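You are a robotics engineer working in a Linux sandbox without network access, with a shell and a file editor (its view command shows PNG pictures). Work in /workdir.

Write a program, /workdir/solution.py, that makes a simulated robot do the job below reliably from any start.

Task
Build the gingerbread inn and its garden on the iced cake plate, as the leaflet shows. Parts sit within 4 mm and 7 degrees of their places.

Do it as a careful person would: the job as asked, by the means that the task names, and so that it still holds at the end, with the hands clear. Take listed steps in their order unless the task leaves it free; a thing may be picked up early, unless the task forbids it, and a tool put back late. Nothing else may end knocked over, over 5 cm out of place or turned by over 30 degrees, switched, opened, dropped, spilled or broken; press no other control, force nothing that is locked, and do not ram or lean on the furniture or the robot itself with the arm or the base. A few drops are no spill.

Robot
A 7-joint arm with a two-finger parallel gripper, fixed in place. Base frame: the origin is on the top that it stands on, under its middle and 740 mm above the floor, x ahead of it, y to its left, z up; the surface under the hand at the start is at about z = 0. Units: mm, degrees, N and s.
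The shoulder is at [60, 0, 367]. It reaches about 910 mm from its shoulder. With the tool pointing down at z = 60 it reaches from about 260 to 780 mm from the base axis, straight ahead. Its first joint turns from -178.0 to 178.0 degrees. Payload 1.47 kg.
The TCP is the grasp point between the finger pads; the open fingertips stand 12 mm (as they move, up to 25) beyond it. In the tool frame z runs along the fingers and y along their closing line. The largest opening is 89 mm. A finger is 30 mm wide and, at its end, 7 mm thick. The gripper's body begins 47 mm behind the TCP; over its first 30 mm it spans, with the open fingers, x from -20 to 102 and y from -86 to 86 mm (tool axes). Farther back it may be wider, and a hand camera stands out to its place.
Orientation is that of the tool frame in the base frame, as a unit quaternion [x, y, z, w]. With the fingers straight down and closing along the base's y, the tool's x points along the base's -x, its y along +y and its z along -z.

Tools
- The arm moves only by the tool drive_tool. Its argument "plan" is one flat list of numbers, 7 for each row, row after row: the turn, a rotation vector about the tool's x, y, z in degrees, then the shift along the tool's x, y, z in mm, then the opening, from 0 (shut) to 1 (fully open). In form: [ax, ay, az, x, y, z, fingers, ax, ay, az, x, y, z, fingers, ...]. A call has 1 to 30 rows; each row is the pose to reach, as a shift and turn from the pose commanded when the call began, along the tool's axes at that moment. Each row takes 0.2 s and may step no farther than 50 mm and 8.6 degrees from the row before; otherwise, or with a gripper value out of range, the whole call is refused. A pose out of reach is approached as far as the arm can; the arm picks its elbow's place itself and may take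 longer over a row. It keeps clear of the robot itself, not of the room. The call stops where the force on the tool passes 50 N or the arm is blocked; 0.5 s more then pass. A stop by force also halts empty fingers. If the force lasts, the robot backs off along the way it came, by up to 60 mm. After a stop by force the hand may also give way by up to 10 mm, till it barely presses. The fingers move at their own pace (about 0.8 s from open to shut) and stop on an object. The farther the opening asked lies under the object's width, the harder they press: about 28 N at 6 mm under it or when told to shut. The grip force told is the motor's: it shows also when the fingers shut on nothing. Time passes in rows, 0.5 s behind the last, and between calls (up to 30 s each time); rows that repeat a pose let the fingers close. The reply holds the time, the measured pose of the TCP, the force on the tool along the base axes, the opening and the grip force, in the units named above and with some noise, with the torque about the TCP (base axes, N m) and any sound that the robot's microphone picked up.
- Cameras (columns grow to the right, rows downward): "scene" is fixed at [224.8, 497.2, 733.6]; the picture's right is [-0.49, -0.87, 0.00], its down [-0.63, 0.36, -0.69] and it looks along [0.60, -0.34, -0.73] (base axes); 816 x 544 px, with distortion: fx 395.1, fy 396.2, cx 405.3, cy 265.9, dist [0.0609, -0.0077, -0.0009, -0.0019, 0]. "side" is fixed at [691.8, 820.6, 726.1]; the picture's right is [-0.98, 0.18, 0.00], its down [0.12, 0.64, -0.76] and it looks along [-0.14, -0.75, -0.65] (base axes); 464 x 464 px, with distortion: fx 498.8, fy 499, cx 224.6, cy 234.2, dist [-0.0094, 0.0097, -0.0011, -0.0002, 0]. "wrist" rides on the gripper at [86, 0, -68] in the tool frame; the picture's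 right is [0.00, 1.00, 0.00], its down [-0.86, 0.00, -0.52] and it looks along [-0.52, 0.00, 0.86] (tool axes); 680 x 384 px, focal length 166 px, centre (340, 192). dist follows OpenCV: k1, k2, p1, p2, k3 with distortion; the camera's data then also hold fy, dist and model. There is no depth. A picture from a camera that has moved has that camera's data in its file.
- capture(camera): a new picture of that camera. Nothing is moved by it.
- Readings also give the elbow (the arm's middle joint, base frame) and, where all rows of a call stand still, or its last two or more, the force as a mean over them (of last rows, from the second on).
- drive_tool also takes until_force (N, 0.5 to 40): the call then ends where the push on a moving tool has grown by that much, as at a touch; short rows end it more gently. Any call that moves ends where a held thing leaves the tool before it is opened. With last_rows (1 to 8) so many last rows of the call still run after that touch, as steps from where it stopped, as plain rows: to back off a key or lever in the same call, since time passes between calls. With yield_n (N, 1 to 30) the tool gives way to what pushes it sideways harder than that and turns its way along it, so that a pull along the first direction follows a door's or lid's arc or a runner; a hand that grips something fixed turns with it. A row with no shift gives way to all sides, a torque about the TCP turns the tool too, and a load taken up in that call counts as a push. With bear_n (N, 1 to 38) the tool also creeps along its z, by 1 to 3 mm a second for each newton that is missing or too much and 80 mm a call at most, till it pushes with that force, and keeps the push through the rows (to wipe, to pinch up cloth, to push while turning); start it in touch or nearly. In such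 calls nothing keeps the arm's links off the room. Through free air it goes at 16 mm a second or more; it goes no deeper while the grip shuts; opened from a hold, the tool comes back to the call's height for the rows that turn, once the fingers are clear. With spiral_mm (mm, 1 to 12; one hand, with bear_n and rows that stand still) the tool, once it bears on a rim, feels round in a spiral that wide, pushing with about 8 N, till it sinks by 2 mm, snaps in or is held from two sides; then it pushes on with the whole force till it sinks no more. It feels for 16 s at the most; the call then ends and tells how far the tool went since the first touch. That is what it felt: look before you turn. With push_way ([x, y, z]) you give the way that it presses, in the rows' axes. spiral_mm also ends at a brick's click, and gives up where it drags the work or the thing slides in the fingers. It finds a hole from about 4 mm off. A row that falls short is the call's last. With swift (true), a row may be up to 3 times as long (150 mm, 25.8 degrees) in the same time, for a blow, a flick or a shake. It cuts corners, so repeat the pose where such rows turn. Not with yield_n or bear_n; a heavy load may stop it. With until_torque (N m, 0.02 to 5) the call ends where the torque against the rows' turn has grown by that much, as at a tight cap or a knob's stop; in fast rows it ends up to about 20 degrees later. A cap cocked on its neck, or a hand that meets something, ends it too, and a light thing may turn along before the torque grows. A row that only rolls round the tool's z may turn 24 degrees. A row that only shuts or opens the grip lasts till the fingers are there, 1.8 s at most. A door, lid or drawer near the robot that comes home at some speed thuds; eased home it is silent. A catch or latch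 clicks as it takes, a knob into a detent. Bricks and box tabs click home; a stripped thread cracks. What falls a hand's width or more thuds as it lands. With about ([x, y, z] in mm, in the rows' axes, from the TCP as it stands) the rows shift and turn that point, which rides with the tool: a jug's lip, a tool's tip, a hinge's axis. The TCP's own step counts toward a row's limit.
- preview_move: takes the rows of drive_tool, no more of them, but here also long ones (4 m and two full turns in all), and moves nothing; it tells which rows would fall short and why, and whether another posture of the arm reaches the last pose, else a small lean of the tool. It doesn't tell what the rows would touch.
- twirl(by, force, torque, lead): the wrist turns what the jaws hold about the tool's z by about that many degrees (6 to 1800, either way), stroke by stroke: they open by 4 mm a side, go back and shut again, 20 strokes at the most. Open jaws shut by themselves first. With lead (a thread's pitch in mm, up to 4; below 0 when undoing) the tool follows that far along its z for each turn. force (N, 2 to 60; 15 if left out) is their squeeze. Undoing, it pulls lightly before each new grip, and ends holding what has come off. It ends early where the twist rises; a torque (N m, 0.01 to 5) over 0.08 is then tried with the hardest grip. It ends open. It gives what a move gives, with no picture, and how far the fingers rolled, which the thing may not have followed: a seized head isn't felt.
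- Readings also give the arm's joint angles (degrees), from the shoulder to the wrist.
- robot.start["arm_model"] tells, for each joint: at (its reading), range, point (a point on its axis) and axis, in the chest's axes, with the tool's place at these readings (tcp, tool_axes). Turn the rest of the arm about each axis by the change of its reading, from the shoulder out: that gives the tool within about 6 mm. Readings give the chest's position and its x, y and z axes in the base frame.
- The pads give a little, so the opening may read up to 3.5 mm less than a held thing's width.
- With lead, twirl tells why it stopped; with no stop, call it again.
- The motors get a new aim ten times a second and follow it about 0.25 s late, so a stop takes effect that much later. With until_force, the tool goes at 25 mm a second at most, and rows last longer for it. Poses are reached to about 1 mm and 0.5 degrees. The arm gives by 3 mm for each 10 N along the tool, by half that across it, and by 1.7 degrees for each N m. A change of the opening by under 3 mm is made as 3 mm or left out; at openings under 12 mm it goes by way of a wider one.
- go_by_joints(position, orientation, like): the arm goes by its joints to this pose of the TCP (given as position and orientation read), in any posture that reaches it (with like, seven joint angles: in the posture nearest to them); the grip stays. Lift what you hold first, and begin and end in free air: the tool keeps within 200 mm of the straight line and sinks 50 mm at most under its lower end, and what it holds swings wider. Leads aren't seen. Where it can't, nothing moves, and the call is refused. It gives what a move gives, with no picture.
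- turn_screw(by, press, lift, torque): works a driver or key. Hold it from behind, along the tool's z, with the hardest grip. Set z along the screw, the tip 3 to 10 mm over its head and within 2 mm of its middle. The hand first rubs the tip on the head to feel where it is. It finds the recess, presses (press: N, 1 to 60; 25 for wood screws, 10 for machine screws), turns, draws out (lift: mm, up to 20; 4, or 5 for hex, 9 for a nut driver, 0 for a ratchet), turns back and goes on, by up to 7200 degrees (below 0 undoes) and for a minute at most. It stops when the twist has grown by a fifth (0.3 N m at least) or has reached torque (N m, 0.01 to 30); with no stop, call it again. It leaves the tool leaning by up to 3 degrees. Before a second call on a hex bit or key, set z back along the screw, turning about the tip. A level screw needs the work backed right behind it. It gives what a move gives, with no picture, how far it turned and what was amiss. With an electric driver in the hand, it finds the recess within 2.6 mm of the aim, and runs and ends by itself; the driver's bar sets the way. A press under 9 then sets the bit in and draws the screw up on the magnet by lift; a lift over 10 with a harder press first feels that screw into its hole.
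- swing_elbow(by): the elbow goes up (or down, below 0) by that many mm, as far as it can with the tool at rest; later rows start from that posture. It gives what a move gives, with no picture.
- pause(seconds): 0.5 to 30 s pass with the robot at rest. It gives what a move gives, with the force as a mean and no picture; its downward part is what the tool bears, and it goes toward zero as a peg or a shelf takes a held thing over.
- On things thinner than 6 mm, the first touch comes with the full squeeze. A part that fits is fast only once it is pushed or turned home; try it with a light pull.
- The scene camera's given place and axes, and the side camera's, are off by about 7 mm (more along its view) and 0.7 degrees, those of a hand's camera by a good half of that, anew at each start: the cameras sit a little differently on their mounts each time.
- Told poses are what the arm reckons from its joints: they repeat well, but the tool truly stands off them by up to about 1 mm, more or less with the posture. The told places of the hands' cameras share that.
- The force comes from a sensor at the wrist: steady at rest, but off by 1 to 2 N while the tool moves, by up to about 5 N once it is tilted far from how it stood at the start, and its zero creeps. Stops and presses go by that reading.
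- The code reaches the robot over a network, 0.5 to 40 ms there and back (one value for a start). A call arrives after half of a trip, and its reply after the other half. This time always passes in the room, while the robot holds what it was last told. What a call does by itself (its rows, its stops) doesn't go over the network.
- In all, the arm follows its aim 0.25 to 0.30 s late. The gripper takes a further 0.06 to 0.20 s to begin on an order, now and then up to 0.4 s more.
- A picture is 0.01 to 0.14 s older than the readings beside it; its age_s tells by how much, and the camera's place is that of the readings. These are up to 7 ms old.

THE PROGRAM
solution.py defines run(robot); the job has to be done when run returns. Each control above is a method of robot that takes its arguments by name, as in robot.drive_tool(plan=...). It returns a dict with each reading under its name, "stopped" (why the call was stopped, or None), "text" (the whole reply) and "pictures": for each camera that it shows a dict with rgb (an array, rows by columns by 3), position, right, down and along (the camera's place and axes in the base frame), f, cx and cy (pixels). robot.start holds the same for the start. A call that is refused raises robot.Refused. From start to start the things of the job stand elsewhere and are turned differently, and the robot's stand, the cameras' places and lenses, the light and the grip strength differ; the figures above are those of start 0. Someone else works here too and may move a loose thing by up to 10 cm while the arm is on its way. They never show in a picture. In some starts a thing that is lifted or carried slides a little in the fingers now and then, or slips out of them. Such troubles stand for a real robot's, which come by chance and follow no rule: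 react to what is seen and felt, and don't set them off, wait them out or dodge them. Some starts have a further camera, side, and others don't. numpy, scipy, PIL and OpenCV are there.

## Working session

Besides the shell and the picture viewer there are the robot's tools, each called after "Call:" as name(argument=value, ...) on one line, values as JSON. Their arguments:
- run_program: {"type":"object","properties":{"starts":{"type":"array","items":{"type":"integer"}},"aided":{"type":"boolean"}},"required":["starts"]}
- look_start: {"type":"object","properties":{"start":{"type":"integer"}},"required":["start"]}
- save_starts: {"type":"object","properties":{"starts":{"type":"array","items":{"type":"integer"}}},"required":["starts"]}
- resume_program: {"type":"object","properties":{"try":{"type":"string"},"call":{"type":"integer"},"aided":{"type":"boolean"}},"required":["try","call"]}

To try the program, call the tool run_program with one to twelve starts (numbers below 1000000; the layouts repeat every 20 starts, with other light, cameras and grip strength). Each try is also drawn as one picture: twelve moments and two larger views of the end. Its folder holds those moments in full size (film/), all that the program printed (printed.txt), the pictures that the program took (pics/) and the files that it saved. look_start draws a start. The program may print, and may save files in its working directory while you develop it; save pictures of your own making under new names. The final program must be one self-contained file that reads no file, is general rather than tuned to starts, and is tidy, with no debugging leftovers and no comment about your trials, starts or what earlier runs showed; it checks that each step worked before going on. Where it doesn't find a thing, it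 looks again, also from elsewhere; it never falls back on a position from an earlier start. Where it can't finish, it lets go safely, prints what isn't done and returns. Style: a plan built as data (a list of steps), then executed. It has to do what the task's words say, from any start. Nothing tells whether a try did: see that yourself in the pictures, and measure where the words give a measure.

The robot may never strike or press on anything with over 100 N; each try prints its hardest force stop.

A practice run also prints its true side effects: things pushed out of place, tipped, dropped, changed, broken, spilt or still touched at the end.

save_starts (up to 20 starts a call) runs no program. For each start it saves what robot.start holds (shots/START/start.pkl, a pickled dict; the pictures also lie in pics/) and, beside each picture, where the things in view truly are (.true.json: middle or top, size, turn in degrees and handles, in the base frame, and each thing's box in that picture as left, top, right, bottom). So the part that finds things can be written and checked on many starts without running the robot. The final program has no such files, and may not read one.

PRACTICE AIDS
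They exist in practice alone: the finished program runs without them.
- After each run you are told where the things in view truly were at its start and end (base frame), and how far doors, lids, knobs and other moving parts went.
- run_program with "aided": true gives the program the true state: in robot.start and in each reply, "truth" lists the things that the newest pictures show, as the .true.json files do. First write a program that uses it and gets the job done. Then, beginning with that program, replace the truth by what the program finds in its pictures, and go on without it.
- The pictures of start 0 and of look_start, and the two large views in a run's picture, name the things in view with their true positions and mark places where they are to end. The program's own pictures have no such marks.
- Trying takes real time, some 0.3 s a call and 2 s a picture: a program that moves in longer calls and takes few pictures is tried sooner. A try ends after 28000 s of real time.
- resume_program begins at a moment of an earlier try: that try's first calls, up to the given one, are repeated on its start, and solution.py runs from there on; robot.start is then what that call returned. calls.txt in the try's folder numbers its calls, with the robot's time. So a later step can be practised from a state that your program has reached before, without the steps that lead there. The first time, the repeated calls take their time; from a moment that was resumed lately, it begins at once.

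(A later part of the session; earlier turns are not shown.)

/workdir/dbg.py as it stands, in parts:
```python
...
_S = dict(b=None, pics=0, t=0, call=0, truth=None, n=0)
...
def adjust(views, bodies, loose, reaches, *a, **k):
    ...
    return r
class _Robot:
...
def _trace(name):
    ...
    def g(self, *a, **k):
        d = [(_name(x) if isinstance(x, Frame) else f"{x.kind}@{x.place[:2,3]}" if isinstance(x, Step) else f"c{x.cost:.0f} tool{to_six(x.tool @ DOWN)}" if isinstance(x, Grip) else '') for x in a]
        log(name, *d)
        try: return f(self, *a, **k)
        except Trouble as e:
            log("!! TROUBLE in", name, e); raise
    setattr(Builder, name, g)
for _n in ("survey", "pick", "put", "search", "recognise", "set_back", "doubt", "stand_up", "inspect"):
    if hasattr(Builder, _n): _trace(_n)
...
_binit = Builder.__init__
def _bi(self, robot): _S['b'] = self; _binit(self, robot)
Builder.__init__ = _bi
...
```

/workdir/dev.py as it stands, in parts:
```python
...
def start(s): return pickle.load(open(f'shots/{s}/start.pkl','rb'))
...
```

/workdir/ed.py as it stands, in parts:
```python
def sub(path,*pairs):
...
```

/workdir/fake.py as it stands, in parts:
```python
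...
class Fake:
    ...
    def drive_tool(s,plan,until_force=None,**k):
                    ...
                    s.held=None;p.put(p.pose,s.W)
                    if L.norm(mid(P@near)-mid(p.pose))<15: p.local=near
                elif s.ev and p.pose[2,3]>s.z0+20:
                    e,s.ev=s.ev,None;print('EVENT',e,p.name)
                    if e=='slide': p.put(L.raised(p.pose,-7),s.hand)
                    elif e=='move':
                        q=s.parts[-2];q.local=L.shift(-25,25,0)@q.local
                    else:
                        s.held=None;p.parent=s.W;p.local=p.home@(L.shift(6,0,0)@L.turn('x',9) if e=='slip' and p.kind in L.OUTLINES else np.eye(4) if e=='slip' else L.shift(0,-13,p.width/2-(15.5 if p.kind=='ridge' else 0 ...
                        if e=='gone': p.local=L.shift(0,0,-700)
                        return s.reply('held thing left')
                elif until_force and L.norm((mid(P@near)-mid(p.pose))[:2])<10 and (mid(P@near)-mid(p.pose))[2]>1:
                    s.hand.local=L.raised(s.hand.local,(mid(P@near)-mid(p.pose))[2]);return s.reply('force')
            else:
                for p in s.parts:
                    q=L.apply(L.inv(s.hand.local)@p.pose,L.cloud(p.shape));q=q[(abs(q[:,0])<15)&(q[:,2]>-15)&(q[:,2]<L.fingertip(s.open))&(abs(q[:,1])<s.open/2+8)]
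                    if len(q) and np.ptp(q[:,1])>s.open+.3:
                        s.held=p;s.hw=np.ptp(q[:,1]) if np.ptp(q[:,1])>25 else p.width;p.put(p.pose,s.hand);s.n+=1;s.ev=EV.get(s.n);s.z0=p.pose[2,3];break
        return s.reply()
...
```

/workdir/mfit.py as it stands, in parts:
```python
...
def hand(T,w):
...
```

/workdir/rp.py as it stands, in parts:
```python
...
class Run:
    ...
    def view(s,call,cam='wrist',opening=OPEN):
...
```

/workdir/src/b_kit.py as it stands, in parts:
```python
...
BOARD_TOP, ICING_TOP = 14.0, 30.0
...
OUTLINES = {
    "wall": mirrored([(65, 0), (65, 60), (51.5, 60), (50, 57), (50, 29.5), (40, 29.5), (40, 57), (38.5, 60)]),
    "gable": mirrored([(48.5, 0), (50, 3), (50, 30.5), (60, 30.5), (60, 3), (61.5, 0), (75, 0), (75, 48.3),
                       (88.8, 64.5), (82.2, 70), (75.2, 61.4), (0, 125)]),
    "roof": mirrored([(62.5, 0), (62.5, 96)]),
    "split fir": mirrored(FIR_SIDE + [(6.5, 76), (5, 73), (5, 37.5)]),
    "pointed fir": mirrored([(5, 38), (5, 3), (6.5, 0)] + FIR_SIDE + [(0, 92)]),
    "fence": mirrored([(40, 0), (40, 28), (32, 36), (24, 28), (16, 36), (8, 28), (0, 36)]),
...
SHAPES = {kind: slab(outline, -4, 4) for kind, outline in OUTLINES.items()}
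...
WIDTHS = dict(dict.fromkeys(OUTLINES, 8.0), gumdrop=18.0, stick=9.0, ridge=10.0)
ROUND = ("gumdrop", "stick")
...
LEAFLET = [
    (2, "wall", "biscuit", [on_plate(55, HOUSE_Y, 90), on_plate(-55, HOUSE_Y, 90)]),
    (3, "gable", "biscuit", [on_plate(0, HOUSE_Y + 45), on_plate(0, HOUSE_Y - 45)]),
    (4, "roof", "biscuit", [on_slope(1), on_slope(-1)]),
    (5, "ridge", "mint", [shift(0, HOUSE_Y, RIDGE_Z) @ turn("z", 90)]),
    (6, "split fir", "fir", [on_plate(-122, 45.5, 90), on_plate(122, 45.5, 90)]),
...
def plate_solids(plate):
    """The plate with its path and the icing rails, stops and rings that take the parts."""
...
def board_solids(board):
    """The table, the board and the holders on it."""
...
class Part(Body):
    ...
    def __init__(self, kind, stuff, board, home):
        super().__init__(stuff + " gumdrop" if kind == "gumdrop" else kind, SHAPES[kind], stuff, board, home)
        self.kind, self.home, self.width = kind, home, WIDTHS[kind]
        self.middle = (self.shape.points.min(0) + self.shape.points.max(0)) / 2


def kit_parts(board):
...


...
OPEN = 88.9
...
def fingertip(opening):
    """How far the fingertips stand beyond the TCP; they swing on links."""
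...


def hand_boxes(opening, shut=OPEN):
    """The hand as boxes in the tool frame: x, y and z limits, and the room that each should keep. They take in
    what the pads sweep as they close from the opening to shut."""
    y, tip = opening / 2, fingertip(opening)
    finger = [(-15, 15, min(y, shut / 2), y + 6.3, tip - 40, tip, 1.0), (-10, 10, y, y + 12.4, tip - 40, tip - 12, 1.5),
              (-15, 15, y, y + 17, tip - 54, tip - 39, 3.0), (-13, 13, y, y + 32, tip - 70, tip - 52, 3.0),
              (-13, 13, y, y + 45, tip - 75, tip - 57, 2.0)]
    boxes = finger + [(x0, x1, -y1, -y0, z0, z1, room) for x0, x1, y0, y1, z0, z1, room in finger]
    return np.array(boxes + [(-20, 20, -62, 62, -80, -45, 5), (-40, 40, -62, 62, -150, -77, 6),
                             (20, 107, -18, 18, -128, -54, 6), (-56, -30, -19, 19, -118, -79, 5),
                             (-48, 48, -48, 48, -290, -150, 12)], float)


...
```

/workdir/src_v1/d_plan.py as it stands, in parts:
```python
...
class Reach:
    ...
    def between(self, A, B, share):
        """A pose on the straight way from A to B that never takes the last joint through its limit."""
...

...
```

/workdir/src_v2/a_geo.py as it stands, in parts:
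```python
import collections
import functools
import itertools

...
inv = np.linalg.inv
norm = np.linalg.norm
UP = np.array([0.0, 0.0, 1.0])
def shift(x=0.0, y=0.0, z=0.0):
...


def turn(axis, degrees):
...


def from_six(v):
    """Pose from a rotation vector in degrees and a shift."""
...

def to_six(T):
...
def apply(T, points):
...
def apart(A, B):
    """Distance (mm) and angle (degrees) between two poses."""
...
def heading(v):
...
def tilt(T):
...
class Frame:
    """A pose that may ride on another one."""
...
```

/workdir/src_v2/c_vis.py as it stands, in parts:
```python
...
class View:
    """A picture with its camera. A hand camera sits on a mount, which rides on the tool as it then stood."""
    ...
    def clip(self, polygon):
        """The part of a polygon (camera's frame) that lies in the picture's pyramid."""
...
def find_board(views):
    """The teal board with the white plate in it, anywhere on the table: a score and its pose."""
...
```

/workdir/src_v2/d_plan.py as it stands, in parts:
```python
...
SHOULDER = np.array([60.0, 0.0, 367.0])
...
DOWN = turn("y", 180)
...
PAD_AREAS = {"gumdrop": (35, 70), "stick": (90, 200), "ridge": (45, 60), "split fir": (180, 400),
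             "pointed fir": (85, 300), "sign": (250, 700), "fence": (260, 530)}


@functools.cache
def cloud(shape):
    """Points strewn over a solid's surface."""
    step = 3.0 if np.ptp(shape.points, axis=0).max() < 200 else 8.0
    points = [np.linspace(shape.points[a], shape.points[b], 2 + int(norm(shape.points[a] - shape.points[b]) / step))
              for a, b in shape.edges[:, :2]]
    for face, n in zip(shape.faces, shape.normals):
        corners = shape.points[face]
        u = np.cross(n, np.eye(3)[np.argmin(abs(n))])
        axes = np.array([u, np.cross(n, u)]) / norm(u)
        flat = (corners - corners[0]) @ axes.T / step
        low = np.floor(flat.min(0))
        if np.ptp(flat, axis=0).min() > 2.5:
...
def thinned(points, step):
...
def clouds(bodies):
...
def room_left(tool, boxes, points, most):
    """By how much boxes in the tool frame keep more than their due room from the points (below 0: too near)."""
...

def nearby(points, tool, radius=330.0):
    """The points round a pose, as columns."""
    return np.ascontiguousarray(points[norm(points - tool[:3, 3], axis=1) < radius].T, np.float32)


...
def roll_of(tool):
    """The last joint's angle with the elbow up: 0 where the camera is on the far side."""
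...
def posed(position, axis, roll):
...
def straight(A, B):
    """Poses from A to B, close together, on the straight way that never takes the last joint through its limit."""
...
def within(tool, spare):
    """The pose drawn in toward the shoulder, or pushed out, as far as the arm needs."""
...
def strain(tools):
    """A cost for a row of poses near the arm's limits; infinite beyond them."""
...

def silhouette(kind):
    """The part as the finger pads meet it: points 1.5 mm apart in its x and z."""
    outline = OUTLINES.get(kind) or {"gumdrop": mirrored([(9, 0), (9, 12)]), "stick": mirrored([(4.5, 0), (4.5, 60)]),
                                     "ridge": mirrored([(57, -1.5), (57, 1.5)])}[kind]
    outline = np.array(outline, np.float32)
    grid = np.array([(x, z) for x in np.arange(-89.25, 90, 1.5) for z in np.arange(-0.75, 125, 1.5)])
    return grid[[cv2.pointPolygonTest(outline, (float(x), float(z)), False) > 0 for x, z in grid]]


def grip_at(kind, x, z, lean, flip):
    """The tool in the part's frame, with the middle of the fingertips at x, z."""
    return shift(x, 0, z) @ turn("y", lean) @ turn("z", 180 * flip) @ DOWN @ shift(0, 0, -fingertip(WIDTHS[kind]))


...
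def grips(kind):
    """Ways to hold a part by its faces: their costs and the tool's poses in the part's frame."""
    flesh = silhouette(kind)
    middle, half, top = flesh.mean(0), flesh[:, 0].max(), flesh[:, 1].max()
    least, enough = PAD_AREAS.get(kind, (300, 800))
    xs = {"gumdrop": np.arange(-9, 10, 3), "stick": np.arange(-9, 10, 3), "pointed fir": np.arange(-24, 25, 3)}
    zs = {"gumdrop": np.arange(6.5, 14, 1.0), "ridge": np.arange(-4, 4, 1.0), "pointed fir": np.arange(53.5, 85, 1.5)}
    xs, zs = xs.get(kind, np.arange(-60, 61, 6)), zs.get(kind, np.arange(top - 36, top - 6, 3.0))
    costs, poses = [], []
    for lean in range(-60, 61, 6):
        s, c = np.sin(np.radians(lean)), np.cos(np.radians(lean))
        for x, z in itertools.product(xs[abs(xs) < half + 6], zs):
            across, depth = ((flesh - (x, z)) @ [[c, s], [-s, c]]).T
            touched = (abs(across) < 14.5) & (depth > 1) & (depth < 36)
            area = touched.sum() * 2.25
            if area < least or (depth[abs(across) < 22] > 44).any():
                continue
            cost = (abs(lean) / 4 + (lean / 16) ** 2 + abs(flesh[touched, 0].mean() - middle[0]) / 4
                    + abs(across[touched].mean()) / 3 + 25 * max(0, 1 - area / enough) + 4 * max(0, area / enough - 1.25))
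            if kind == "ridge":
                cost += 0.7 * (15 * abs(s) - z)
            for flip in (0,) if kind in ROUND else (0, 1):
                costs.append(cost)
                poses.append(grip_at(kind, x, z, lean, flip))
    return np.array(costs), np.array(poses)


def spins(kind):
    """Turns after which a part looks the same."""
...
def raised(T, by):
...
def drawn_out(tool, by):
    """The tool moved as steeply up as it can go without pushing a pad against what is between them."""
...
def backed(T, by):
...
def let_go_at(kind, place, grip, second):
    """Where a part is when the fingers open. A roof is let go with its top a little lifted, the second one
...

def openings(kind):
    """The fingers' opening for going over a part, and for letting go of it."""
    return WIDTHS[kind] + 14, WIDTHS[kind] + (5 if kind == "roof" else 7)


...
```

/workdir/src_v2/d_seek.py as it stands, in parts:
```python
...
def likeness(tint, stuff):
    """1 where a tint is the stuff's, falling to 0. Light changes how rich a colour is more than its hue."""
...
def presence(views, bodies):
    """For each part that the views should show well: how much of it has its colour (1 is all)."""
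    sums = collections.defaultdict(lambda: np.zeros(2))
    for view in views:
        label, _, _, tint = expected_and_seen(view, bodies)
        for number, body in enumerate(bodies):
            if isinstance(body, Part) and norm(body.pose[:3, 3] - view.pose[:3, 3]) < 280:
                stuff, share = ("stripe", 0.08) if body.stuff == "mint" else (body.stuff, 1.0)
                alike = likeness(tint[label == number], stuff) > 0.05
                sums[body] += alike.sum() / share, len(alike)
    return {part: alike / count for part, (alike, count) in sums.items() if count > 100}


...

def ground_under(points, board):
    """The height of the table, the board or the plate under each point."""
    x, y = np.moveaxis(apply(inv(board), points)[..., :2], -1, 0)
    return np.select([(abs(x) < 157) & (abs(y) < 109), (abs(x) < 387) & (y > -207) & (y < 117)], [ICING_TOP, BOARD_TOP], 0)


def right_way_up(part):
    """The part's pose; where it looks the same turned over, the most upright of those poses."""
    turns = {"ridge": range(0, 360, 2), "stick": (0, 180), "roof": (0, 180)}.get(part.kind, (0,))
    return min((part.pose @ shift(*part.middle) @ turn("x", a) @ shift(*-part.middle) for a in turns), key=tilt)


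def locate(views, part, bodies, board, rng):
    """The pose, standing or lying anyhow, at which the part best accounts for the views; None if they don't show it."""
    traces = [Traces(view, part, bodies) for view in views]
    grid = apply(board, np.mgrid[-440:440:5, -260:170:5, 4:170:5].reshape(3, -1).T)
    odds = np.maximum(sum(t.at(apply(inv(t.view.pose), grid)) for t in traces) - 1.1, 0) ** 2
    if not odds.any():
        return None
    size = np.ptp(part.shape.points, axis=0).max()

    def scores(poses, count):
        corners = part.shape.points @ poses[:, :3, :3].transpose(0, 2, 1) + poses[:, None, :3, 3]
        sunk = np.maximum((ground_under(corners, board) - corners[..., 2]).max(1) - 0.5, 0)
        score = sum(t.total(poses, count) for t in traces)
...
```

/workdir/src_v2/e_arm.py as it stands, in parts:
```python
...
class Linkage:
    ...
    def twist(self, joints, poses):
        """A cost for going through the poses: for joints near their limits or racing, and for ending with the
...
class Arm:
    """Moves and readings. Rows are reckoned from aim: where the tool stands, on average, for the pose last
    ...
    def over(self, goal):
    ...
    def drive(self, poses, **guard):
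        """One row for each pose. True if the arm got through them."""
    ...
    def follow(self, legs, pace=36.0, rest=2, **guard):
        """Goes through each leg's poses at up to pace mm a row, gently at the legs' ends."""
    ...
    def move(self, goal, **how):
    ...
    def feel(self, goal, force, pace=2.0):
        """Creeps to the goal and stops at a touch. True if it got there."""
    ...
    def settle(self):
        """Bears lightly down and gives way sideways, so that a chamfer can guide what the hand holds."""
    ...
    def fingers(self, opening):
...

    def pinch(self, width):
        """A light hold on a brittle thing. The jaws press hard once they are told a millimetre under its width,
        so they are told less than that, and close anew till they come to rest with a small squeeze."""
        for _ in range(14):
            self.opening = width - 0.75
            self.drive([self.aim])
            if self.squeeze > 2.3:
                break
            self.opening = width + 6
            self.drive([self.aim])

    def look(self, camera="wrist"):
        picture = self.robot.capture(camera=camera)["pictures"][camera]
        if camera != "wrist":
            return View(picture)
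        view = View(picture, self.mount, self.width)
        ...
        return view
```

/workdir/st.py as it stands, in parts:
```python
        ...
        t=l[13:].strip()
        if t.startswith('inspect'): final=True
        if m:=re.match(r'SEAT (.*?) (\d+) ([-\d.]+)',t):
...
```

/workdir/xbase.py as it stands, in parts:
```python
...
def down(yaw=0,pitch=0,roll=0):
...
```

```bash
cd /workdir && cp -r src src_v3 && cat > e1.py <<'EOF'
from ed import sub
sub('src/b_kit.py',
 ('''    finger = [(-15, 15, min(y, shut / 2), y + 6.3, tip - 40, tip, 1.0), (-10, 10, y, y + 12.4, tip - 40, tip - 12, 1.5),
              (-15, 15, y, y + 17, tip - 54, tip - 39, 3.0), (-13, 13, y, y + 32, tip - 70, tip - 52, 3.0),
              (-13, 13, y, y + 45, tip - 75, tip - 57, 2.0)]
''','''    finger = [(-15, 15, shut / 2, y + 6.3, tip - 40, max(tip, fingertip(shut)), 1.0),
              (-10, 10, y, y + 12.4, tip - 40, tip - 12, 1.5), (-15, 15, y, y + 17, tip - 54, tip - 39, 3.0),
              (-13, 13, y, y + 32, tip - 70, tip - 52, 3.0), (-13, 13, y, y + 45, tip - 75, tip - 57, 2.0)]
'''),
 ('def hand_boxes(opening, shut=OPEN):','def hand_boxes(opening, shut):'),
 ('(-48, 48, -48, 48, -290, -150, 12)], float)','(-48, 48, -48, 48, -200, -150, 12), (-90, 90, -90, 90, -295, -200, 12)], float)'),
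 ('''        self.kind, self.home, self.width = kind, home, WIDTHS[kind]
''','''        self.kind, self.home = kind, home
'''),
)
sub('src/d_plan.py',
 ('''"fence": (260, 530)}
''','''"fence": (260, 530)}

# Opposite edges by which a part can be taken when it lies flat: x and z of the middle between them, the angle of
# the closing line from x, the width between the edges and their length.
FIR_RIMS = [(0, 30.5, 0, 49, 3), (0, 5.5, 0, 60, 11)]
RIMS = {"wall": [(0, 30, 90, 60, 76)], "gable": [(67.5, 17, 0, 15, 27), (-67.5, 17, 0, 15, 27)],
        "split fir": FIR_RIMS, "pointed fir": FIR_RIMS, "fence": [(0, 14, 0, 80, 28), (0, 18, 90, 36, 3)],
        "sign": [(0, 48, 0, 42, 25), (0, 30.5, 90, 61, 24)]}

# The width of what the fingers take, and their openings for going over it and for letting go of it.
Jaws = collections.namedtuple("Jaws", "width wide ajar")

# A way to take a part: where it is, where it goes, and the tool's pose in the part's frame.
Grip = collections.namedtuple("Grip", "cost source place tool jaws")
'''),
 (('def grip_at(kind, x, z, lean, flip):','@functools.cache\ndef grips'),'''def grip_at(width, x, z, lean, flip):
    """The tool in the part's frame, with the middle of the fingertips at x, z."""
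    return shift(x, 0, z) @ turn("y", lean) @ turn("z", 180 * flip) @ DOWN @ shift(0, 0, -fingertip(width))


'''),
 ('poses.append(grip_at(kind, x, z, lean, flip))','poses.append(grip_at(WIDTHS[kind], x, z, lean, flip))'),
 ('def silhouette(kind):','@functools.cache\ndef silhouette(kind):'),
 (('def openings(kind):',None),'''def taking(tools):
    """Poses that the hand passes as it takes a part."""
    return np.array([tools, drawn_out(tools, 25), drawn_out(tools, 70)])


def leaving(tools):
    """Poses that the hand passes as it sets a part down and leaves it."""
    return np.array([tools, raised(tools, 25), raised(tools, 70), backed(tools, 30)])


def cheapest(costs, ways, boxes, points, limit=np.inf):
    """The cost and number of the cheapest way on which the boxes keep off the points; None if all pass the limit."""
    chosen = (limit, None)
    for n in np.argsort(costs):
        if costs[n] >= chosen[0]:
            break
        room = 3.0
        for T in ways[:, n]:
            room = room_left(T, boxes, points, room) if room >= 0 else room
        if room >= 0 and costs[n] + 3 - room < chosen[0]:
            chosen = (costs[n] + 3 - room, n)
    return chosen


def choose_grip(kind, source, place, points, second):
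    """The best grip by the faces that takes a standing part from source to place, or None. Source and place come
    back turned as that grip needs them. The hand keeps off the points."""
    (costs, tools), width = grips(kind), WIDTHS[kind]
    jaws = Jaws(width, width + 14, width + (5 if kind == "roof" else 7))
    sources, places = source @ spins(kind), place @ spins(kind)
    picks = taking(sources[:, None] @ tools)
    drops = leaving(np.array([let_go_at(kind, T, tools, second) @ tools for T in places]))
    pick_strain, drop_strain = strain(picks), strain(drops)
    wide, ajar = hand_boxes(jaws.wide, width), hand_boxes(jaws.ajar, width)
    before, after = nearby(points, source, 400), nearby(points, place, 400)
    best, limit = None, np.inf
    least = costs + pick_strain.min(0) + drop_strain.min(0)
    for n in np.argsort(least):
        if least[n] >= limit - 0.5:
            break
        spare = limit - costs[n]
        drop_cost, drop = cheapest(drop_strain[:, n], drops[:, :, n], ajar, after, spare - pick_strain[:, n].min())
        if drop is None:
            continue
        pick_cost, pick = cheapest(pick_strain[:, n], picks[:, :, n], wide, before, spare - drop_cost)
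        if pick is not None:
            limit = costs[n] + pick_cost + drop_cost
            best = Grip(limit, sources[pick], places[drop], tools[n], jaws)
    return best


def surroundings(board):
    """Points for the table round the board, for where the leaflet may stand, and for the robot's own stand."""
    table = np.mgrid[-560:560:8, -380:130:8, 0:1].reshape(3, -1).T
    x, up = np.mgrid[-330:380:12, 0:520:10].reshape(2, -1)
    stand = np.mgrid[-120:190:12, -150:151:12, 100:101].reshape(3, -1).T
    return np.vstack([apply(board, table[(abs(table[:, 0]) > 390) | (table[:, 1] < -210)]),
                      apply(board, np.c_[x, 130 + 0.577 * up, np.minimum(up, 270)]), stand])


def cleared(tool, boxes, points, spare):
    """The pose, within reach and raised as little as leaves room for the boxes."""
    while room_left(within(tool, spare), boxes, nearby(points, tool), 1.0) < 0:
        tool = raised(tool, 10)
    return within(tool, spare)


def ground_under(points, board):
    """The height of the table, the board or the plate under each point."""
    x, y = np.moveaxis(apply(inv(board), points)[..., :2], -1, 0)
    on_plate, on_board = (abs(x) < 157) & (abs(y) < 109), (abs(x) < 387) & (y > -207) & (y < 117)
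    return np.select([on_plate, on_board], [ICING_TOP, BOARD_TOP], 0)


# ---------------------------------------------------------------- taking up a part that has fallen


@functools.cache
def rests(kind):
    """Where on the board a part can be set down: poses, their costs, and whether they are in a holder. Upright is
    best, then upright from a little higher; on its end or lying, it has to be taken once more."""
    points, found = SHAPES[kind].points, []
    centred = shift(*-(points.min(0) + points.max(0)) / 2)
    for other in kit_parts(None):
        if other.kind == kind or (kind in OUTLINES and other.kind in OUTLINES):
            found += [(other.home, 3 * (other.kind != kind), True), (raised(other.home, 8), 25, True)]
            if kind in ("wall", "fence"):
                found += [(raised(other.home, points[:, 0].max()) @ turn("y", a) @ centred, 60, True) for a in (90, -90)]
    spots = np.random.default_rng(0).uniform((-330, -190, 0), (330, 90, 360), (20 if kind in ROUND else 300, 3))
    found += [(shift(x, y, BOARD_TOP + WIDTHS[kind] / 2) @ turn("z", yaw) @ turn("x", 90 * (kind != "ridge")) @ centred,
               120, False) for x, y, yaw in spots]
    return found


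def best_rest(options, tool, jaws, points, limit=np.inf):
    """Of the options (poses and costs), the best for setting down a part held so: its cost and pose, or None."""
    poses, costs = options
    ways = leaving(poses @ tool)
    cost, n = cheapest(costs + strain(ways), ways, hand_boxes(jaws.ajar, jaws.width), points, limit)
    return cost, None if n is None else poses[n]


def pinches(kind):
    """Where the pads can meet a part: a frame whose y is the closing line, the points in its x and z where the
    pads bear, and the jaws. A finger that has to enter a slot gets little play."""
    flesh, width = silhouette(kind), WIDTHS[kind]
    yield np.eye(4), flesh[abs(flesh[:, 0]) < 1.5] if kind in ROUND else flesh, Jaws(width, width + 9, width + 7)
    for x, z, angle, width, length in RIMS.get(kind, []):
        wide = width + 3.7 if width < 20 else min(width + 9, OPEN)
        flesh = np.mgrid[-3.75:4:1.5, 0.75 - length / 2:length / 2:1.5].reshape(2, -1).T
        yield shift(x, 0, z) @ turn("y", angle) @ turn("z", 90), flesh, Jaws(width, wide, wide)


def makeshift_grips(kind, source, board, rng, count=3000):
    """Grips from all sides, drawn by chance, that keep the fingertips off the ground; a pad's corner will do."""
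    centre = np.insert(silhouette(kind).mean(0), 1, 0)
    for frame, flesh, jaws in pinches(kind):
        tip, least = fingertip(jaws.width), np.clip(0.09 * len(flesh), 11, 100)
        spots = rng.choice(flesh, count) + rng.uniform(-16, 16, (count, 2))
        leans, turns = rng.uniform(0, 360, (2, count))
        tools = source @ frame @ [turn("z", a * (kind in ROUND)) @ grip_at(jaws.width, x, z, lean, a > 180)
                                  for (x, z), lean, a in zip(spots, leans, turns)]
        corners = np.array(list(itertools.product((-15, 15), (-jaws.wide / 2 - 6, jaws.wide / 2 + 6), [tip], [1])))
        tips = (corners @ tools.transpose(0, 2, 1))[..., :3]
        sunk = (ground_under(tips, board) + 1.2 - tips[..., 2]).max(1, keepdims=True)
        tools = drawn_out(tools, np.maximum(sunk, 0) / np.maximum(norm(tools[:, :2, 1], axis=1, keepdims=True), 0.3))
        flesh = apply(source @ frame, np.insert(flesh, 1, 0, 1))
        for tool, cost in zip(tools, strain(taking(tools))):
            across, _, along = apply(inv(tool), flesh).T
            touched = (abs(across) < 14.5) & (along < tip - 0.5) & (along > tip - 36)
            area = touched.sum() * 2.25
            if cost < np.inf and area >= least:
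                lever = norm(flesh[touched].mean(0) - apply(source, centre))
                tight = jaws.wide < jaws.width + 5
                yield cost + 30 * least / area + 300 / least + lever / 4 + 15 * tight, inv(source) @ tool, jaws


def choose_makeshift_grip(part, options, points, board, rng):
    """The best grip that takes a part, however it lies, to one of the options for setting it down; or None."""
    before, after = nearby(np.vstack([points, clouds([part])]), part.pose, 400), nearby(points, board, 700)
    best, limit = None, np.inf
    for cost, tool, jaws in sorted(makeshift_grips(part.kind, part.pose, board, rng), key=lambda grip: grip[0]):
        if cost >= limit:
            break
        boxes = hand_boxes(jaws.wide, jaws.width + 2.2)
        if all(room_left(T, boxes, before, 1.0) >= 0 for T in taking(part.pose @ tool)):
            rest_cost, rest = best_rest(options, tool, jaws, after, limit - cost)
            if rest is not None:
                limit = cost + rest_cost
                best = Grip(limit, part.pose, rest, tool, jaws)
    return best
'''))
sub('src/d_seek.py',
 ('''                stuff, share = ("stripe", 0.08) if body.stuff == "mint" else (body.stuff, 1.0)
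                alike = likeness(tint[label == number], stuff) > 0.05
                sums[body] += alike.sum() / share, len(alike)
''','''                stuffs = ("mint", "stripe") if body.stuff == "mint" else (body.stuff,)
                alike = np.max([likeness(tint[label == number], stuff) for stuff in stuffs], 0) > 0.05
                sums[body] += alike.sum(), len(alike)
'''),
 (('def ground_under(points, board):','def right_way_up'),''),
 ('''    grid = apply(board, np.mgrid[-440:440:5, -260:170:5, 4:170:5].reshape(3, -1).T)
''','''    grid = np.mgrid[-280:281:5, -280:281:5, 4:170:5].reshape(3, -1).T + views[0].carrier.pose[:3, 3] * (1, 1, 0)
'''))
sub('src/e_arm.py',
 (('    def pinch(self, width):','            self.drive([self.aim])\n            if self.squeeze'),'''    def pinch(self, width, doubt):
        """A light hold on a brittle thing. The jaws press hard once they are told a millimetre under its width,
        so they are told less than that, and close anew till they come to rest with a small squeeze. Where the
        width is in doubt by some mm, they work their way down through that range."""
        for guess in np.linspace(width + doubt, width - doubt, 14 + int(40 * doubt)):
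            self.opening = guess - 0.75
'''))
EOF
python3 e1.py && cat > src/f_job.py <<'EOF'


# ---------------------------------------------------------------- the job

# How far a frame may be off in a fit: turns about x, y, z in degrees, then shifts along them in mm.
ROUGH = (1e-3, 1e-3, 3.0, 25.0, 25.0, 1e-3)
FLAT = (0.02, 0.02, 3.0, 25.0, 25.0, 0.3)
LEVEL = (0.12, 0.12, 0.6, 2.0, 2.0, 0.7)
ARM_ERROR = (0.06, 0.06, 0.06, 0.5, 0.5, 0.5)
MOUNT_ERROR = (0.5, 0.5, 0.5, 4.0, 4.0, 6.0)
STANDING = (0.1, 0.01, 2.0, 3.0, 2.0, 0.01)
LEANING = (0.5, 0.5, 0.5, 0.7, 0.7, 0.7)
ANYHOW = (6.0, 6.0, 6.0, 4.0, 4.0, 4.0)
PLACED = (2.0, 2.0, 2.0, 2.0, 2.0, 2.0)

# The views of the plate at the start: height, roll and lean of the hand.
RING = ((150, -120, 0), (150, -60, 20), (130, 0, 0), (150, 60, 20), (150, 120, 0))

# How high over its place a part first meets its seat, and how much lower it may hang if it has slid.
ENTRY = {"wall": 9, "gable": 62, "roof": 14, "ridge": 6, "split fir": 9, "pointed fir": 77, "gumdrop": 6,
         "sign": 9, "fence": 9, "stick": 14}
SLIDE = 22.0

# How far short of its goal the hand may stop with the part in its seat, and how many spots it tries.
SEATING = {"gable": (12, 4), "pointed fir": (12, 4), "gumdrop": (1.3, 14), "ridge": (4, 0), "stick": (6, 8)}

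# Where a part that stops on its seat's rim is tried next: a sunflower of offsets in mm.
HUNT = [shift(*(0.45 + 0.3 * np.sqrt(n)) * turn("z", 137.5 * n)[:3, 0]) for n in range(1, 17)]

# Which kind of part rests on which, so that the lower one can't be taken out again.
CARRIES = {"wall": "gable", "gable": "roof", "roof": "ridge", "split fir": "pointed fir"}

# The job is given up when the same thing has gone wrong this often at one step.
REPEATS = 8


@dataclasses.dataclass(eq=False)
class Step:
    """One part to be put at its place on the plate, under the leaflet's step of this number."""

    number: int
    kind: str
    stuff: str
    place: np.ndarray

    def takes(self, part):
        return (self.kind, self.stuff) == (part.kind, part.stuff)


class Trouble(Exception):
    """A move or a check that went wrong."""


def expect(worked, otherwise):
    if not worked:
        raise Trouble(otherwise)


def stands(part):
    return tilt(part.pose) < 2 and abs(part.pose[2, 3] - part.home[2, 3]) < 1


class Builder:
    """Keeps a model of the board, the plate and the parts, corrects it from pictures, and does the plan's steps."""

    def __init__(self, robot, plan):
        self.arm, self.mishaps, self.plan = Arm(robot), (Trouble, robot.Refused), plan
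        self.board, self.plate = Frame(np.eye(4)), Frame(np.eye(4))
        self.fixtures = board_solids(self.board) + plate_solids(self.plate)
        self.parts = kit_parts(self.board)
        self.done = {}
        self.located, self.reviewed = False, True
        self.busy, self.held, self.jaws, self.way_out = None, None, None, None
        self.astray, self.missed = set(), set()
        self.rng = np.random.default_rng(0)

    def steps_left(self):
        return [step for step in self.plan if step not in self.done.values()]

    def loose_parts(self):
        return [p for p in self.parts if p.parent is self.board and p not in self.astray]

    def bodies(self):
        return self.fixtures + [p for p in self.parts if p not in self.astray]

    def obstacles(self, but=None):
        """Points to keep off. A part that has gone astray counts where it was last known till it is looked for."""
        solids = [b for b in self.fixtures + self.parts if b is not but and b not in self.missed]
        return np.vstack([clouds(solids), surroundings(self.board.pose)])

    # -- moving

    def padded_hand(self, margin):
        opening = max(self.arm.opening, self.arm.width)
        boxes = hand_boxes(opening, opening)
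        if self.held:
            corners = apply(self.held.local, self.held.shape.points)
            corners = np.vstack([corners, corners - SLIDE * self.arm.tool[2, :3]])
            boxes = np.vstack([boxes, bounds(corners)])
        boxes[:, 6] += margin
        return boxes

    def hop(self, start, goal, boxes, points):
        """The legs of the lowest free way from one pose to another: up, across and down."""
        for height in min(start[2, 3], goal[2, 3]) + np.arange(0, 400, 20):
            way = [within(T, 6) for T in straight(*(raised(T, max(0, height - T[2, 3])) for T in (start, goal)))]
            if all(room_left(T, boxes, nearby(points, T), 1.0) >= 0 for T in way):
                return [straight(start, way[0]), way, straight(way[-1], goal)]
        raise Trouble("there is no free way")

    def waypoint(self, near):
        """Some pose in the air over the work. An empty hand may lean there; a full one stays over the board."""
        bearing, reach, height = self.rng.uniform((-30, 400, -40), (30, 600, 20))
        roll, side, lean = self.rng.uniform((-110, -90, -40), (110, 90, 75))
        ahead = turn("z", heading(near - SHOULDER) + bearing)
        spot, board = SHOULDER + apply(ahead, (reach, 0, height)), self.board.pose
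        if self.held:
            spot, lean = apply(board, np.clip(apply(inv(board), spot), (-330, -170, 0), (330, 70, 260))), 0
        axis = ahead @ turn("z", side) @ turn("y", -max(lean, 0)) @ DOWN
        return posed(spot, axis[:3, 2], roll)

    def travel(self, goal):
        """Takes the hand and what it holds to the goal, over whatever stands between. The way decides how the
        joints end up, so it makes a detour where the direct way would twist the arm."""
        self.come_out()
        arm, routes, halfway = self.arm, [], (self.arm.tool + goal)[:3, 3] / 2
        boxes, points = self.padded_hand(12), thinned(self.obstacles(self.held), 7.0)
        for count in [0] + [1] * 12 + [2] * 30:
            stops = [arm.tool] + [cleared(self.waypoint(halfway), boxes, points, 30) for _ in range(count)] + [goal]
            legs = [leg for A, B in zip(stops, stops[1:]) for leg in self.hop(A, B, boxes, points)]
            routes.append((arm.linkage.twist(arm.joints, sum(legs, [])) + 1.5 * count, legs))
            if min(cost for cost, _ in routes) < 3 + len(routes) ** 2 / 12:
                break
        self.check(arm.follow(min(routes, key=lambda route: route[0])[1]), "a move was cut short")

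    def come_out(self):
        """Takes the hand gently back out from between the parts."""
        goal, self.way_out = self.way_out, None
        if goal is not None:
            self.check(self.arm.move(within(goal, 1), pace=9), "the hand didn't come up freely")

    def holds(self):
        return abs(self.arm.width - self.jaws.width + 1) < 2.8 and self.arm.squeeze > 0.6

    def check(self, worked, otherwise):
        """Makes sure after a move that the hand still has what it held, and that the move worked."""
        if self.held:
            expect(self.holds(), f"the {self.held.name} has left the fingers")
        expect(worked, otherwise)

    # -- looking

    def find_work(self):
        """Finds board and plate: from the first pictures, or else from a sweep high over the table."""
        arm = self.arm
        views = [View(p, arm.mount if name == "wrist" else None) for name, p in arm.robot.start["pictures"].items()]
        for bearing in (None, 0, 50, 0, -50):
            if bearing is not None:
                self.come_out()
                high = within(raised(arm.aim, 430 - arm.aim[2, 3]), 20)
                arm.follow([[high], straight(high, posed(apply(turn("z", bearing), (500, 0, 430)), -UP, 0))])
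                views = [arm.look(), arm.look("scene")]
            score, pose = find_board(views)
            self.located = score > 0.3 and self.survey(pose)
            if self.located:
                return
        raise Trouble("the board with the plate wasn't found")

    def survey(self, pose):
        """Finds board and plate near a pose, and how the hand camera truly sits, from a ring of views."""
        arm = self.arm
        self.board.local = self.plate.local = pose

        def view_from(height, roll, lean):
            T = self.plate.pose @ shift(0, -30, height) @ turn("x", lean)
            return self.view_from(posed(T[:3, 3], -T[:3, 2], roll))

        views = [view_from(260, 0, 0)]
        adjust(views, self.bodies(), {self.board: ROUGH, self.plate: ROUGH}, (16, 10, 5))
        views += [view_from(*where) for where in RING]
        loose = {self.plate: FLAT, arm.mount: MOUNT_ERROR, **{view.carrier: ARM_ERROR for view in views}}
        found, expected = adjust(views, self.bodies(), loose, (16, 8, 4, 2, 2))[self.plate]
        adjust(views, self.bodies(), {self.board: ROUGH}, (12, 6, 3, 2))
        return found > max(300, 0.7 * expected)

    def view_from(self, goal):
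        """A picture from the goal, or from as little above it as leaves room."""
        self.come_out()
        if not self.held:
            self.arm.opening = OPEN
        self.travel(cleared(goal, self.padded_hand(14), thinned(self.obstacles(self.held), 7.0), 15))
        return self.arm.look()

    def look_round(self, spot, height):
        rolls = np.array([100, 0, -100]) * (1 if roll_of(self.arm.tool) > 0 else -1) + self.rng.uniform(-15, 15)
        return [self.view_from(posed(np.r_[spot[:2], height], -UP, roll)) for roll in rolls]

    def look_closely(self, part):
        return self.look_round(apply(part.pose, part.middle), apply(part.pose, part.shape.points)[:, 2].max() + 45)

    def recognise(self, part, views):
        """Puts the part where the views show it. False if they don't."""
        bodies, was = self.bodies() + [part], part.local
        for _ in range(2):
            pose = locate(views, part, bodies, self.board.pose, self.rng)
            if pose is None:
                break
            part.put(pose, self.board)
            found, expected = adjust(views, bodies, {part: STANDING if stands(part) else ANYHOW}, (6, 4, 3, 2, 2))[part]
            if found > max(20, 0.62 * expected):
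                part.put(right_way_up(part), self.board)
                return True
        part.local = was
        return False

    def search(self, part):
        """Looks for a part where it was last known, then all over and round the board, and has a close look at it.
        A part that turns out to sit at its place counts as put there."""
        last = apply(part.pose, part.middle)
        spots = apply(self.board.pose, [(x, y, 0) for x in (-300, 0, 300) for y in (-170, 50)])
        for spot in [last] + sorted(spots, key=lambda s: norm(s - last)):
            if self.recognise(part, self.look_round(spot, 185)):
                self.missed.discard(part)
                views = self.look_closely(part)
                if self.recognise(part, views):
                    break
        else:
            self.missed.add(part)
            return
        self.astray.remove(part)
        for step in self.steps_left():
            off = apply(self.plate.pose @ step.place, part.middle) - apply(part.pose, part.middle)
            if step.takes(part) and norm(off) < 4 and self.sits(part, step.place, views):
                self.done[part] = step

    def doubt(self, part):
        """Notes that a part may not be where the model has it."""
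        part.put(part.pose, self.board)
        self.astray.add(part)
        self.done.pop(part, None)

    def fit_plate(self):
        found, expected = adjust([self.arm.look()], self.bodies(), {self.plate: LEVEL}, (5, 2, 2))[self.plate]
        self.located = found > 0.5 * expected
        expect(self.located, "the plate isn't where it was")

    def sits(self, part, place, views, least=0):
        """Whether the views show the part at its place, by at least so many edge points; the model then has it there."""
        was = part.local, part.parent
        part.local, part.parent = place, self.plate
        share = presence(views, self.bodies()).get(part, 1.0)
        found, expected = adjust(views, self.bodies(), {self.plate: LEVEL, part: PLACED}, (5, 3, 2))[part]
        mm, degrees = apart(part.local @ shift(*part.middle), place @ shift(*part.middle))
        part.local = place
        if share > 0.3 and found >= max(0.35 * expected - 3, least) and mm < 5 and degrees < 6:
            return True
        part.local, part.parent = was
        return False

    def confirm(self, part, views):
        """Whether a part sits where it was put, by the views or else by a closer look."""
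        return self.sits(part, part.local, views, 8) or self.sits(part, part.local, self.look_round(part.pose[:3, 3], 0))

    def review(self):
        """Looks over all that stands on the plate. A part that has left its place is due again, if it is free."""
        views = self.look_round(apply(self.plate.pose, (0, -70, 0)), 200) if self.done else []
        for part in reversed(list(self.done)):
            if self.confirm(part, views):
                continue
            if not any(p.kind == CARRIES.get(part.kind) and apart(p.local, part.local)[0] < 150 for p in self.done):
                self.doubt(part)
                raise Trouble(f"the {part.name} has left its place")
            print(f"Not made good: a {part.name} that carries other parts seems to be off its place.")
        self.reviewed = True

    # -- handling a part

    def choose(self, step, later):
        """The part for this step and its grip; of two like parts, the one that leaves the other a good grip."""
        def best(part, place, second):
            return choose_grip(part.kind, part.pose, self.plate.pose @ place, self.obstacles(part), second)

        free = [p for p in self.loose_parts() if step.takes(p) and stands(p)]
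        options = []
        for part in free:
            grip = best(part, step.place, any(map(step.takes, self.done)))
            others = zip([p for p in free if p is not part], [s for s in later if s.takes(part)])
            rest = [best(p, s.place, True) for p, s in others]
            if grip:
                options.append((grip.cost + sum(g.cost if g else 100 for g in rest), part, grip))
        return min(options, key=lambda option: option[0], default=[None] * 3)[1:]

    def pick(self, part, grip):
        """Has a look from just over the part, goes down over it by feel, grips it and lifts it clear."""
        arm, spin, (width, wide, _) = self.arm, inv(part.pose) @ grip.source, grip.jaws
        goal = grip.source @ grip.tool
        way = (drawn_out(goal, 1) - goal)[:3, 3]
        tips = apply(goal, [(x, 0, fingertip(wide)) for x in (-15, 15)])
        depth = min(60, (apply(part.pose, part.shape.points) @ way).max() - (tips @ way).min())
        self.come_out()
        arm.opening = max(50.0, wide) if stands(part) else wide
        self.travel(within(drawn_out(goal, depth + 25), 3))

        views, self.busy, self.jaws = [arm.look()], part, grip.jaws
        found, expected = adjust(views, self.bodies(), {part: STANDING if stands(part) else LEANING}, (6, 3, 2))[part]
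        shares = presence(views, self.bodies())
        gone = [p for p in self.loose_parts() if shares.get(p, 1) < 0.25]
        for p in gone:
            self.doubt(p)
        expect(not gone and found >= 0.45 * expected and apart(part.pose @ spin, grip.source)[0] < 5,
               "a part isn't where it was")

        goal = part.pose @ spin @ grip.tool
        arm.opening, self.way_out = wide, drawn_out(goal, max(depth + 6, 35))
        expect(arm.move(drawn_out(goal, depth + 6)) and (arm.feel(goal, 5, pace=4) or arm.over(goal) < 1.5),
               "the fingers met something")
        if part.stuff == "fir":
            arm.pinch(width, 0 if width == WIDTHS[part.kind] else 1.5)
        else:
            arm.fingers(width - (3.0 if part.kind == "gumdrop" else 4.5))
        if not self.holds():
            arm.fingers(wide)
            raise Trouble(f"the fingers didn't close on the {part.name}")
        if stands(part) and (part.kind == "gumdrop" or apart(part.local, part.home)[0] < 3):
            part.home = part.local
        centred = from_six(to_six(inv(arm.tool) @ goal) * (0, 1, 0, 1, 0, 1))
        part.local, part.parent, self.held = centred @ inv(grip.tool), arm.hand, part
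        self.come_out()

    def seat(self, goal, slack, offsets):
        """Lowers the held part by feel. Where it stops on a rim, it tries the offsets round the spot where it has
        come lowest. True once it is within slack of the goal."""
        arm, soft = self.arm, self.held.kind == "gumdrop"
        force, pace = (2.0, 1.0) if soft else (4.0, 2.0)
        least, lowest = np.inf, goal
        for n, offset in enumerate([np.eye(4)] + offsets):
            aim = offset @ lowest
            if n:
                arm.drive([raised(arm.aim, 2.5)] + [raised(aim, arm.over(goal) + 2.5)] * 3)
            arm.feel(aim, force, pace)
            if arm.over(goal) > 2.5 and n == 0 and not soft and self.holds():
                arm.settle()
            expect(self.holds(), f"the {self.held.name} has left the fingers")
            if arm.over(goal) < slack:
                return True
            if arm.over(goal) < least - 0.5:
                least, lowest = arm.over(goal), aim
        return False

    def let_go(self, local, parent, way_out):
        part, self.held = self.held, None
        part.local, part.parent, self.way_out = local, parent, way_out
        self.arm.fingers(self.jaws.ajar)
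        self.come_out()

    def put(self, step, grip):
        """Carries the held part to its place, checks the plate there twice, seats the part and lets go."""
        arm, part, entry = self.arm, self.held, ENTRY[step.kind]
        place, second = inv(self.plate.pose) @ grip.place, any(map(step.takes, self.done))

        def goal():
            return let_go_at(part.kind, self.plate.pose @ place, inv(part.local), second) @ inv(part.local)

        def check(worked):
            self.check(worked, f"the {part.name} didn't go home")

        self.travel(within(raised(goal(), entry + SLIDE + 4), 3))
        self.fit_plate()
        self.way_out = raised(goal(), entry + SLIDE + 4)
        check(arm.feel(raised(goal(), entry + 4), 4, pace=5))
        self.fit_plate()
        if part.kind == "roof":
            check(arm.move(backed(raised(goal(), entry + 3), 3), until_force=4))
            check(arm.feel(raised(backed(goal(), 3), 3), 4))
            arm.feel(backed(goal(), 3), 4)
            arm.feel(goal(), 4, pace=1)
            check(apart(arm.tool, goal())[0] < 4)
        else:
            check(arm.move(raised(goal(), entry + 3), rest=1))
            if entry > 40:
                arm.feel(raised(goal(), entry / 2 + 5), 4, pace=4)
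            slack, tries = SEATING.get(part.kind, (4, 4))
            check(self.seat(goal(), slack, HUNT[:tries]))
        self.let_go(place, self.plate, backed(arm.aim, 45) if part.kind == "roof" else raised(arm.aim, 55))

    def free_rests(self, part):
        """The poses on the board in which there is room to set the part down, and their costs."""
        others = clouds([p for p in self.parts if p is not part and p not in self.missed])
        fixtures = clouds([b for b in self.fixtures if b.name != "board"])
        poses, costs = [], []
        for local, cost, in_holder in [(part.home, -3, True)] + rests(part.kind):
            T = self.board.pose @ local
            if all(room_left(T, bounds(part.shape.points), nearby(points, T, 200), 5.0) > 4
                   for points in ([others] if in_holder else [fixtures, others])):
                poses += list(T @ spins(part.kind))
                costs += [cost + 3] * len(spins(part.kind))
        return np.reshape(poses, (-1, 4, 4)), np.array(costs)

    def set_down(self):
        """Sets the held part down on the board, where it can be gripped afresh, and sees how it has come to rest.
        A part that has slid in the fingers stops early, so it is let go where it comes lowest."""
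        arm, part, board = self.arm, self.held, self.board.pose
        _, rest = best_rest(self.free_rests(part), inv(part.local), self.jaws, nearby(self.obstacles(part), board, 700))
        expect(rest is not None, f"there is nowhere to set the {part.name} down")
        goal = rest @ inv(part.local)
        above = within(raised(goal, 20 + SLIDE), 1)
        self.travel(above)
        self.busy, self.way_out = part, above
        self.seat(goal, 3, [T @ T @ T for T in HUNT[:12]] + [np.eye(4)])
        self.let_go(inv(board) @ rest, self.board, backed(arm.aim, 50))
        self.doubt(part)
        self.search(part)

    def stand_up(self, part):
        """Takes a part as best it can and sets it down better. False if the fingers can't get at it."""
        grip = choose_makeshift_grip(part, self.free_rests(part), self.obstacles(part), self.board.pose, self.rng)
        if grip:
            self.pick(part, grip)
            self.set_down()
        return bool(grip)

    # -- the steps

    def regroup(self):
        """Makes sure of the work. After a mishap it empties the hand, finds what has gone astray, looks over what
        is built and stands up what has fallen, the topmost first."""
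        if self.held and not self.holds():
            self.doubt(self.held)
            self.held, self.way_out = None, raised(self.arm.aim, 50)
        if not self.located:
            self.find_work()
        if self.held:
            self.set_down()
        for part in self.parts:
            if part in self.astray - self.missed:
                self.search(part)
        if not self.reviewed:
            self.review()
        for _ in range(4):
            fallen = [p for p in self.loose_parts() if not stands(p)]
            if not any(map(self.stand_up, sorted(fallen, key=lambda p: -apply(p.pose, p.middle)[2]))):
                break

    def do(self, step, later):
        """Does one step and checks that it has worked."""
        part, grip = self.choose(step, later)
        if not grip:
            for part in filter(step.takes, self.parts):
                if part in self.missed:
                    self.search(part)
                elif part not in self.done and self.stand_up(part):
                    break
            raise Trouble(f"no {step.kind} stood where the fingers could take it")
        self.pick(part, grip)
        self.put(step, grip)
        expect(self.confirm(part, [self.arm.look()]), f"the {part.name} doesn't sit at its place")
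        self.done[part], self.busy = step, None
        self.reviewed = bool(later)

    def execute(self):
        """Does the first step that is left, again and again, till all are done and a last look has found them so."""
        hindrances = collections.Counter()
        while (self.steps_left() or not self.reviewed) and max(hindrances.values(), default=0) < REPEATS:
            try:
                self.regroup()
                steps = self.steps_left()
                if steps:
                    self.do(steps[0], steps[1:])
            except self.mishaps as mishap:
                print(f"With {len(self.done)} of {len(self.plan)} parts in place: {mishap}.")
                hindrances[len(self.done), str(mishap)] += 1
                if self.busy and not self.held:
                    self.doubt(self.busy)
                self.busy, self.reviewed = None, False

    def withdraw(self):
        """Sets down whatever is still held and leaves the hand high over the plate."""
        try:
            if self.held and self.holds():
                self.set_down()
            if self.located:
                self.travel(within(posed(apply(self.plate.pose, (0, -60, 300)), -UP, 0), 15))
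        except self.mishaps as mishap:
            print(f"The hand isn't clear of the work: {mishap}.")


def run(robot):
    plan = [Step(number, kind, stuff, place) for number, kind, stuff, places in LEAFLET for place in places]
    builder = Builder(robot, plan)
    builder.execute()
    builder.withdraw()
    if builder.steps_left():
        print("Not done:", ", ".join(f"{step.kind} (step {step.number})" for step in builder.steps_left()))
EOF
python3 - <<'EOF'
from ed import sub
sub('/workdir/src/a_geo.py',('import collections\n','import collections\nimport dataclasses\n'))
sub('/workdir/src/d_plan.py',('def nearby(points, tool, radius=330.0):','''def bounds(points):
    """The box round the points, as room_left takes it."""
    return np.r_[np.c_[points.min(0), points.max(0)].ravel(), 0][None]


def nearby(points, tool, radius=330.0):'''))
sub('/workdir/dbg.py',('"set_back", "doubt", "stand_up", "inspect"','"set_down", "doubt", "stand_up", "review"'),
 ("def _bi(self, robot): _S['b'] = self; _binit(self, robot)","def _bi(self, *a): _S['b'] = self; _binit(self, *a)"),
 ('f"c{x.cost:.0f} tool{to_six(x.tool @ DOWN)}"','f"c{x.cost:.0f} w{x.jaws.width} tool{to_six(x.tool @ DOWN)} lean {180 - tilt(x.source @ x.tool):.0f}->{180 - tilt(x.place @ x.tool):.0f} to {to_six(inv(self.board.pose) @ x.place)}"'))
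sub('/workdir/fake.py',("else p.width;","else L.WIDTHS[p.kind];"),("L.shift(0,-13,p.width/2-","L.shift(0,-13,L.WIDTHS[p.kind]/2-"))
EOF
cat load.py; sed -i "s/startswith('inspect')/startswith('review')/" st.py; ./mk.sh && time ./all.sh 0 19
```

```text
from dev import *
import glob as _g
for _f in sorted(_g.glob('src/*.py')): exec(compile(open(_f).read(),_f,'exec'))
1855 solution.py
TypeError: _sl() takes 4 positional arguments but 5 were given
1 t 64 left 19 margin [ 88  85 150  40  98 112  17] J6 18 elbow 586 step 9 {} [2]
TypeError: _sl() takes 4 positional arguments but 5 were given
0 t 72 left 19 margin [115  36 125  41  95  83  17] J6 36 elbow 359 step 12 {} [6, 6]
TypeError: _sl() takes 4 positional arguments but 5 were given
2 t 54 left 19 margin [ 93  87 140  47 149 115  57] J6 24 elbow 592 step 11 {} []
TypeError: _sl() takes 4 positional arguments but 5 were given
3 t 54 left 19 margin [ 87  83 146  46 155 116  58] J6 22 elbow 578 step 11 {} []
TypeError: _sl() takes 4 positional arguments but 5 were given
4 t 54 left 19 margin [ 98  86 154  45 154 115  63] J6 20 elbow 589 step 11 {} []
TypeError: _sl() takes 4 positional arguments but 5 were given
5 t 64 left 19 margin [120  35 119  41  94  74  16] J6 34 elbow 354 step 11 {} [3]
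TypeError: _sl() takes 4 positional arguments but 5 were given
6 t 67 left 19 margin [143  88 148  41  98 112  18] J6 21 elbow 596 step 11 {} [2]
TypeError: _sl() takes 4 positional arguments but 5 were given
7 t 56 left 19 margin [140  87 142  46 151 116  57] J6 24 elbow 592 step 11 {} []
TypeError: _sl() takes 4 positional arguments but 5 were given
8 t 54 left 19 margin [ 81  73 140  50 153 110  58] J6 24 elbow 539 step 11 {} []
TypeError: _sl() takes 4 positional arguments but 5 were given
10 t 67 left 19 margin [144  41 144  41  98  88  17] J6 26 elbow 384 step 10 {} [2]
TypeError: _sl() takes 4 positional arguments but 5 were given
11 t 66 left 19 margin [104  84 147  41  98 112  18] J6 26 elbow 582 step 10 {} [2]
TypeError: _sl() takes 4 positional arguments but 5 were given
13 t 55 left 19 margin [ 86  76 147  55 157 111  61] J6 26 elbow 552 step 10 {} []
TypeError: _sl() takes 4 positional arguments but 5 were given
12 t 59 left 19 margin [145  38 147  47 124  88  62] J6 28 elbow 369 step 7 {} []
TypeError: _sl() takes 4 positional arguments but 5 were given
14 t 54 left 19 margin [ 81  80 151  52 157 114  62] J6 25 elbow 569 step 11 {} []
TypeError: _sl() takes 4 positional arguments but 5 were given
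15 t 54 left 19 margin [ 76  75 151  55 160 112  63] J6 26 elbow 546 step 10 {} []
TypeError: _sl() takes 4 positional arguments but 5 were given
16 t 67 left 19 margin [115  33 119  43 129  75  50] J6 31 elbow 348 step 7 {} [6, 6, 8]
TypeError: _sl() takes 4 positional arguments but 5 were given
17 t 66 left 19 margin [ 81  84 132  44 129 112  53] J6 24 elbow 585 step 13 {} [6, 5]
TypeError: _sl() takes 4 positional arguments but 5 were given
18 t 54 left 19 margin [ 82  80 145  58 154 112  62] J6 30 elbow 566 step 10 {} []
TypeError: _sl() takes 4 positional arguments but 5 were given
19 t 67 left 19 margin [142  35 143  39  98  74  17] J6 33 elbow 356 step 11 {} [2]
real	0m31.904s
user	1m0.937s
sys	0m1.457s
```

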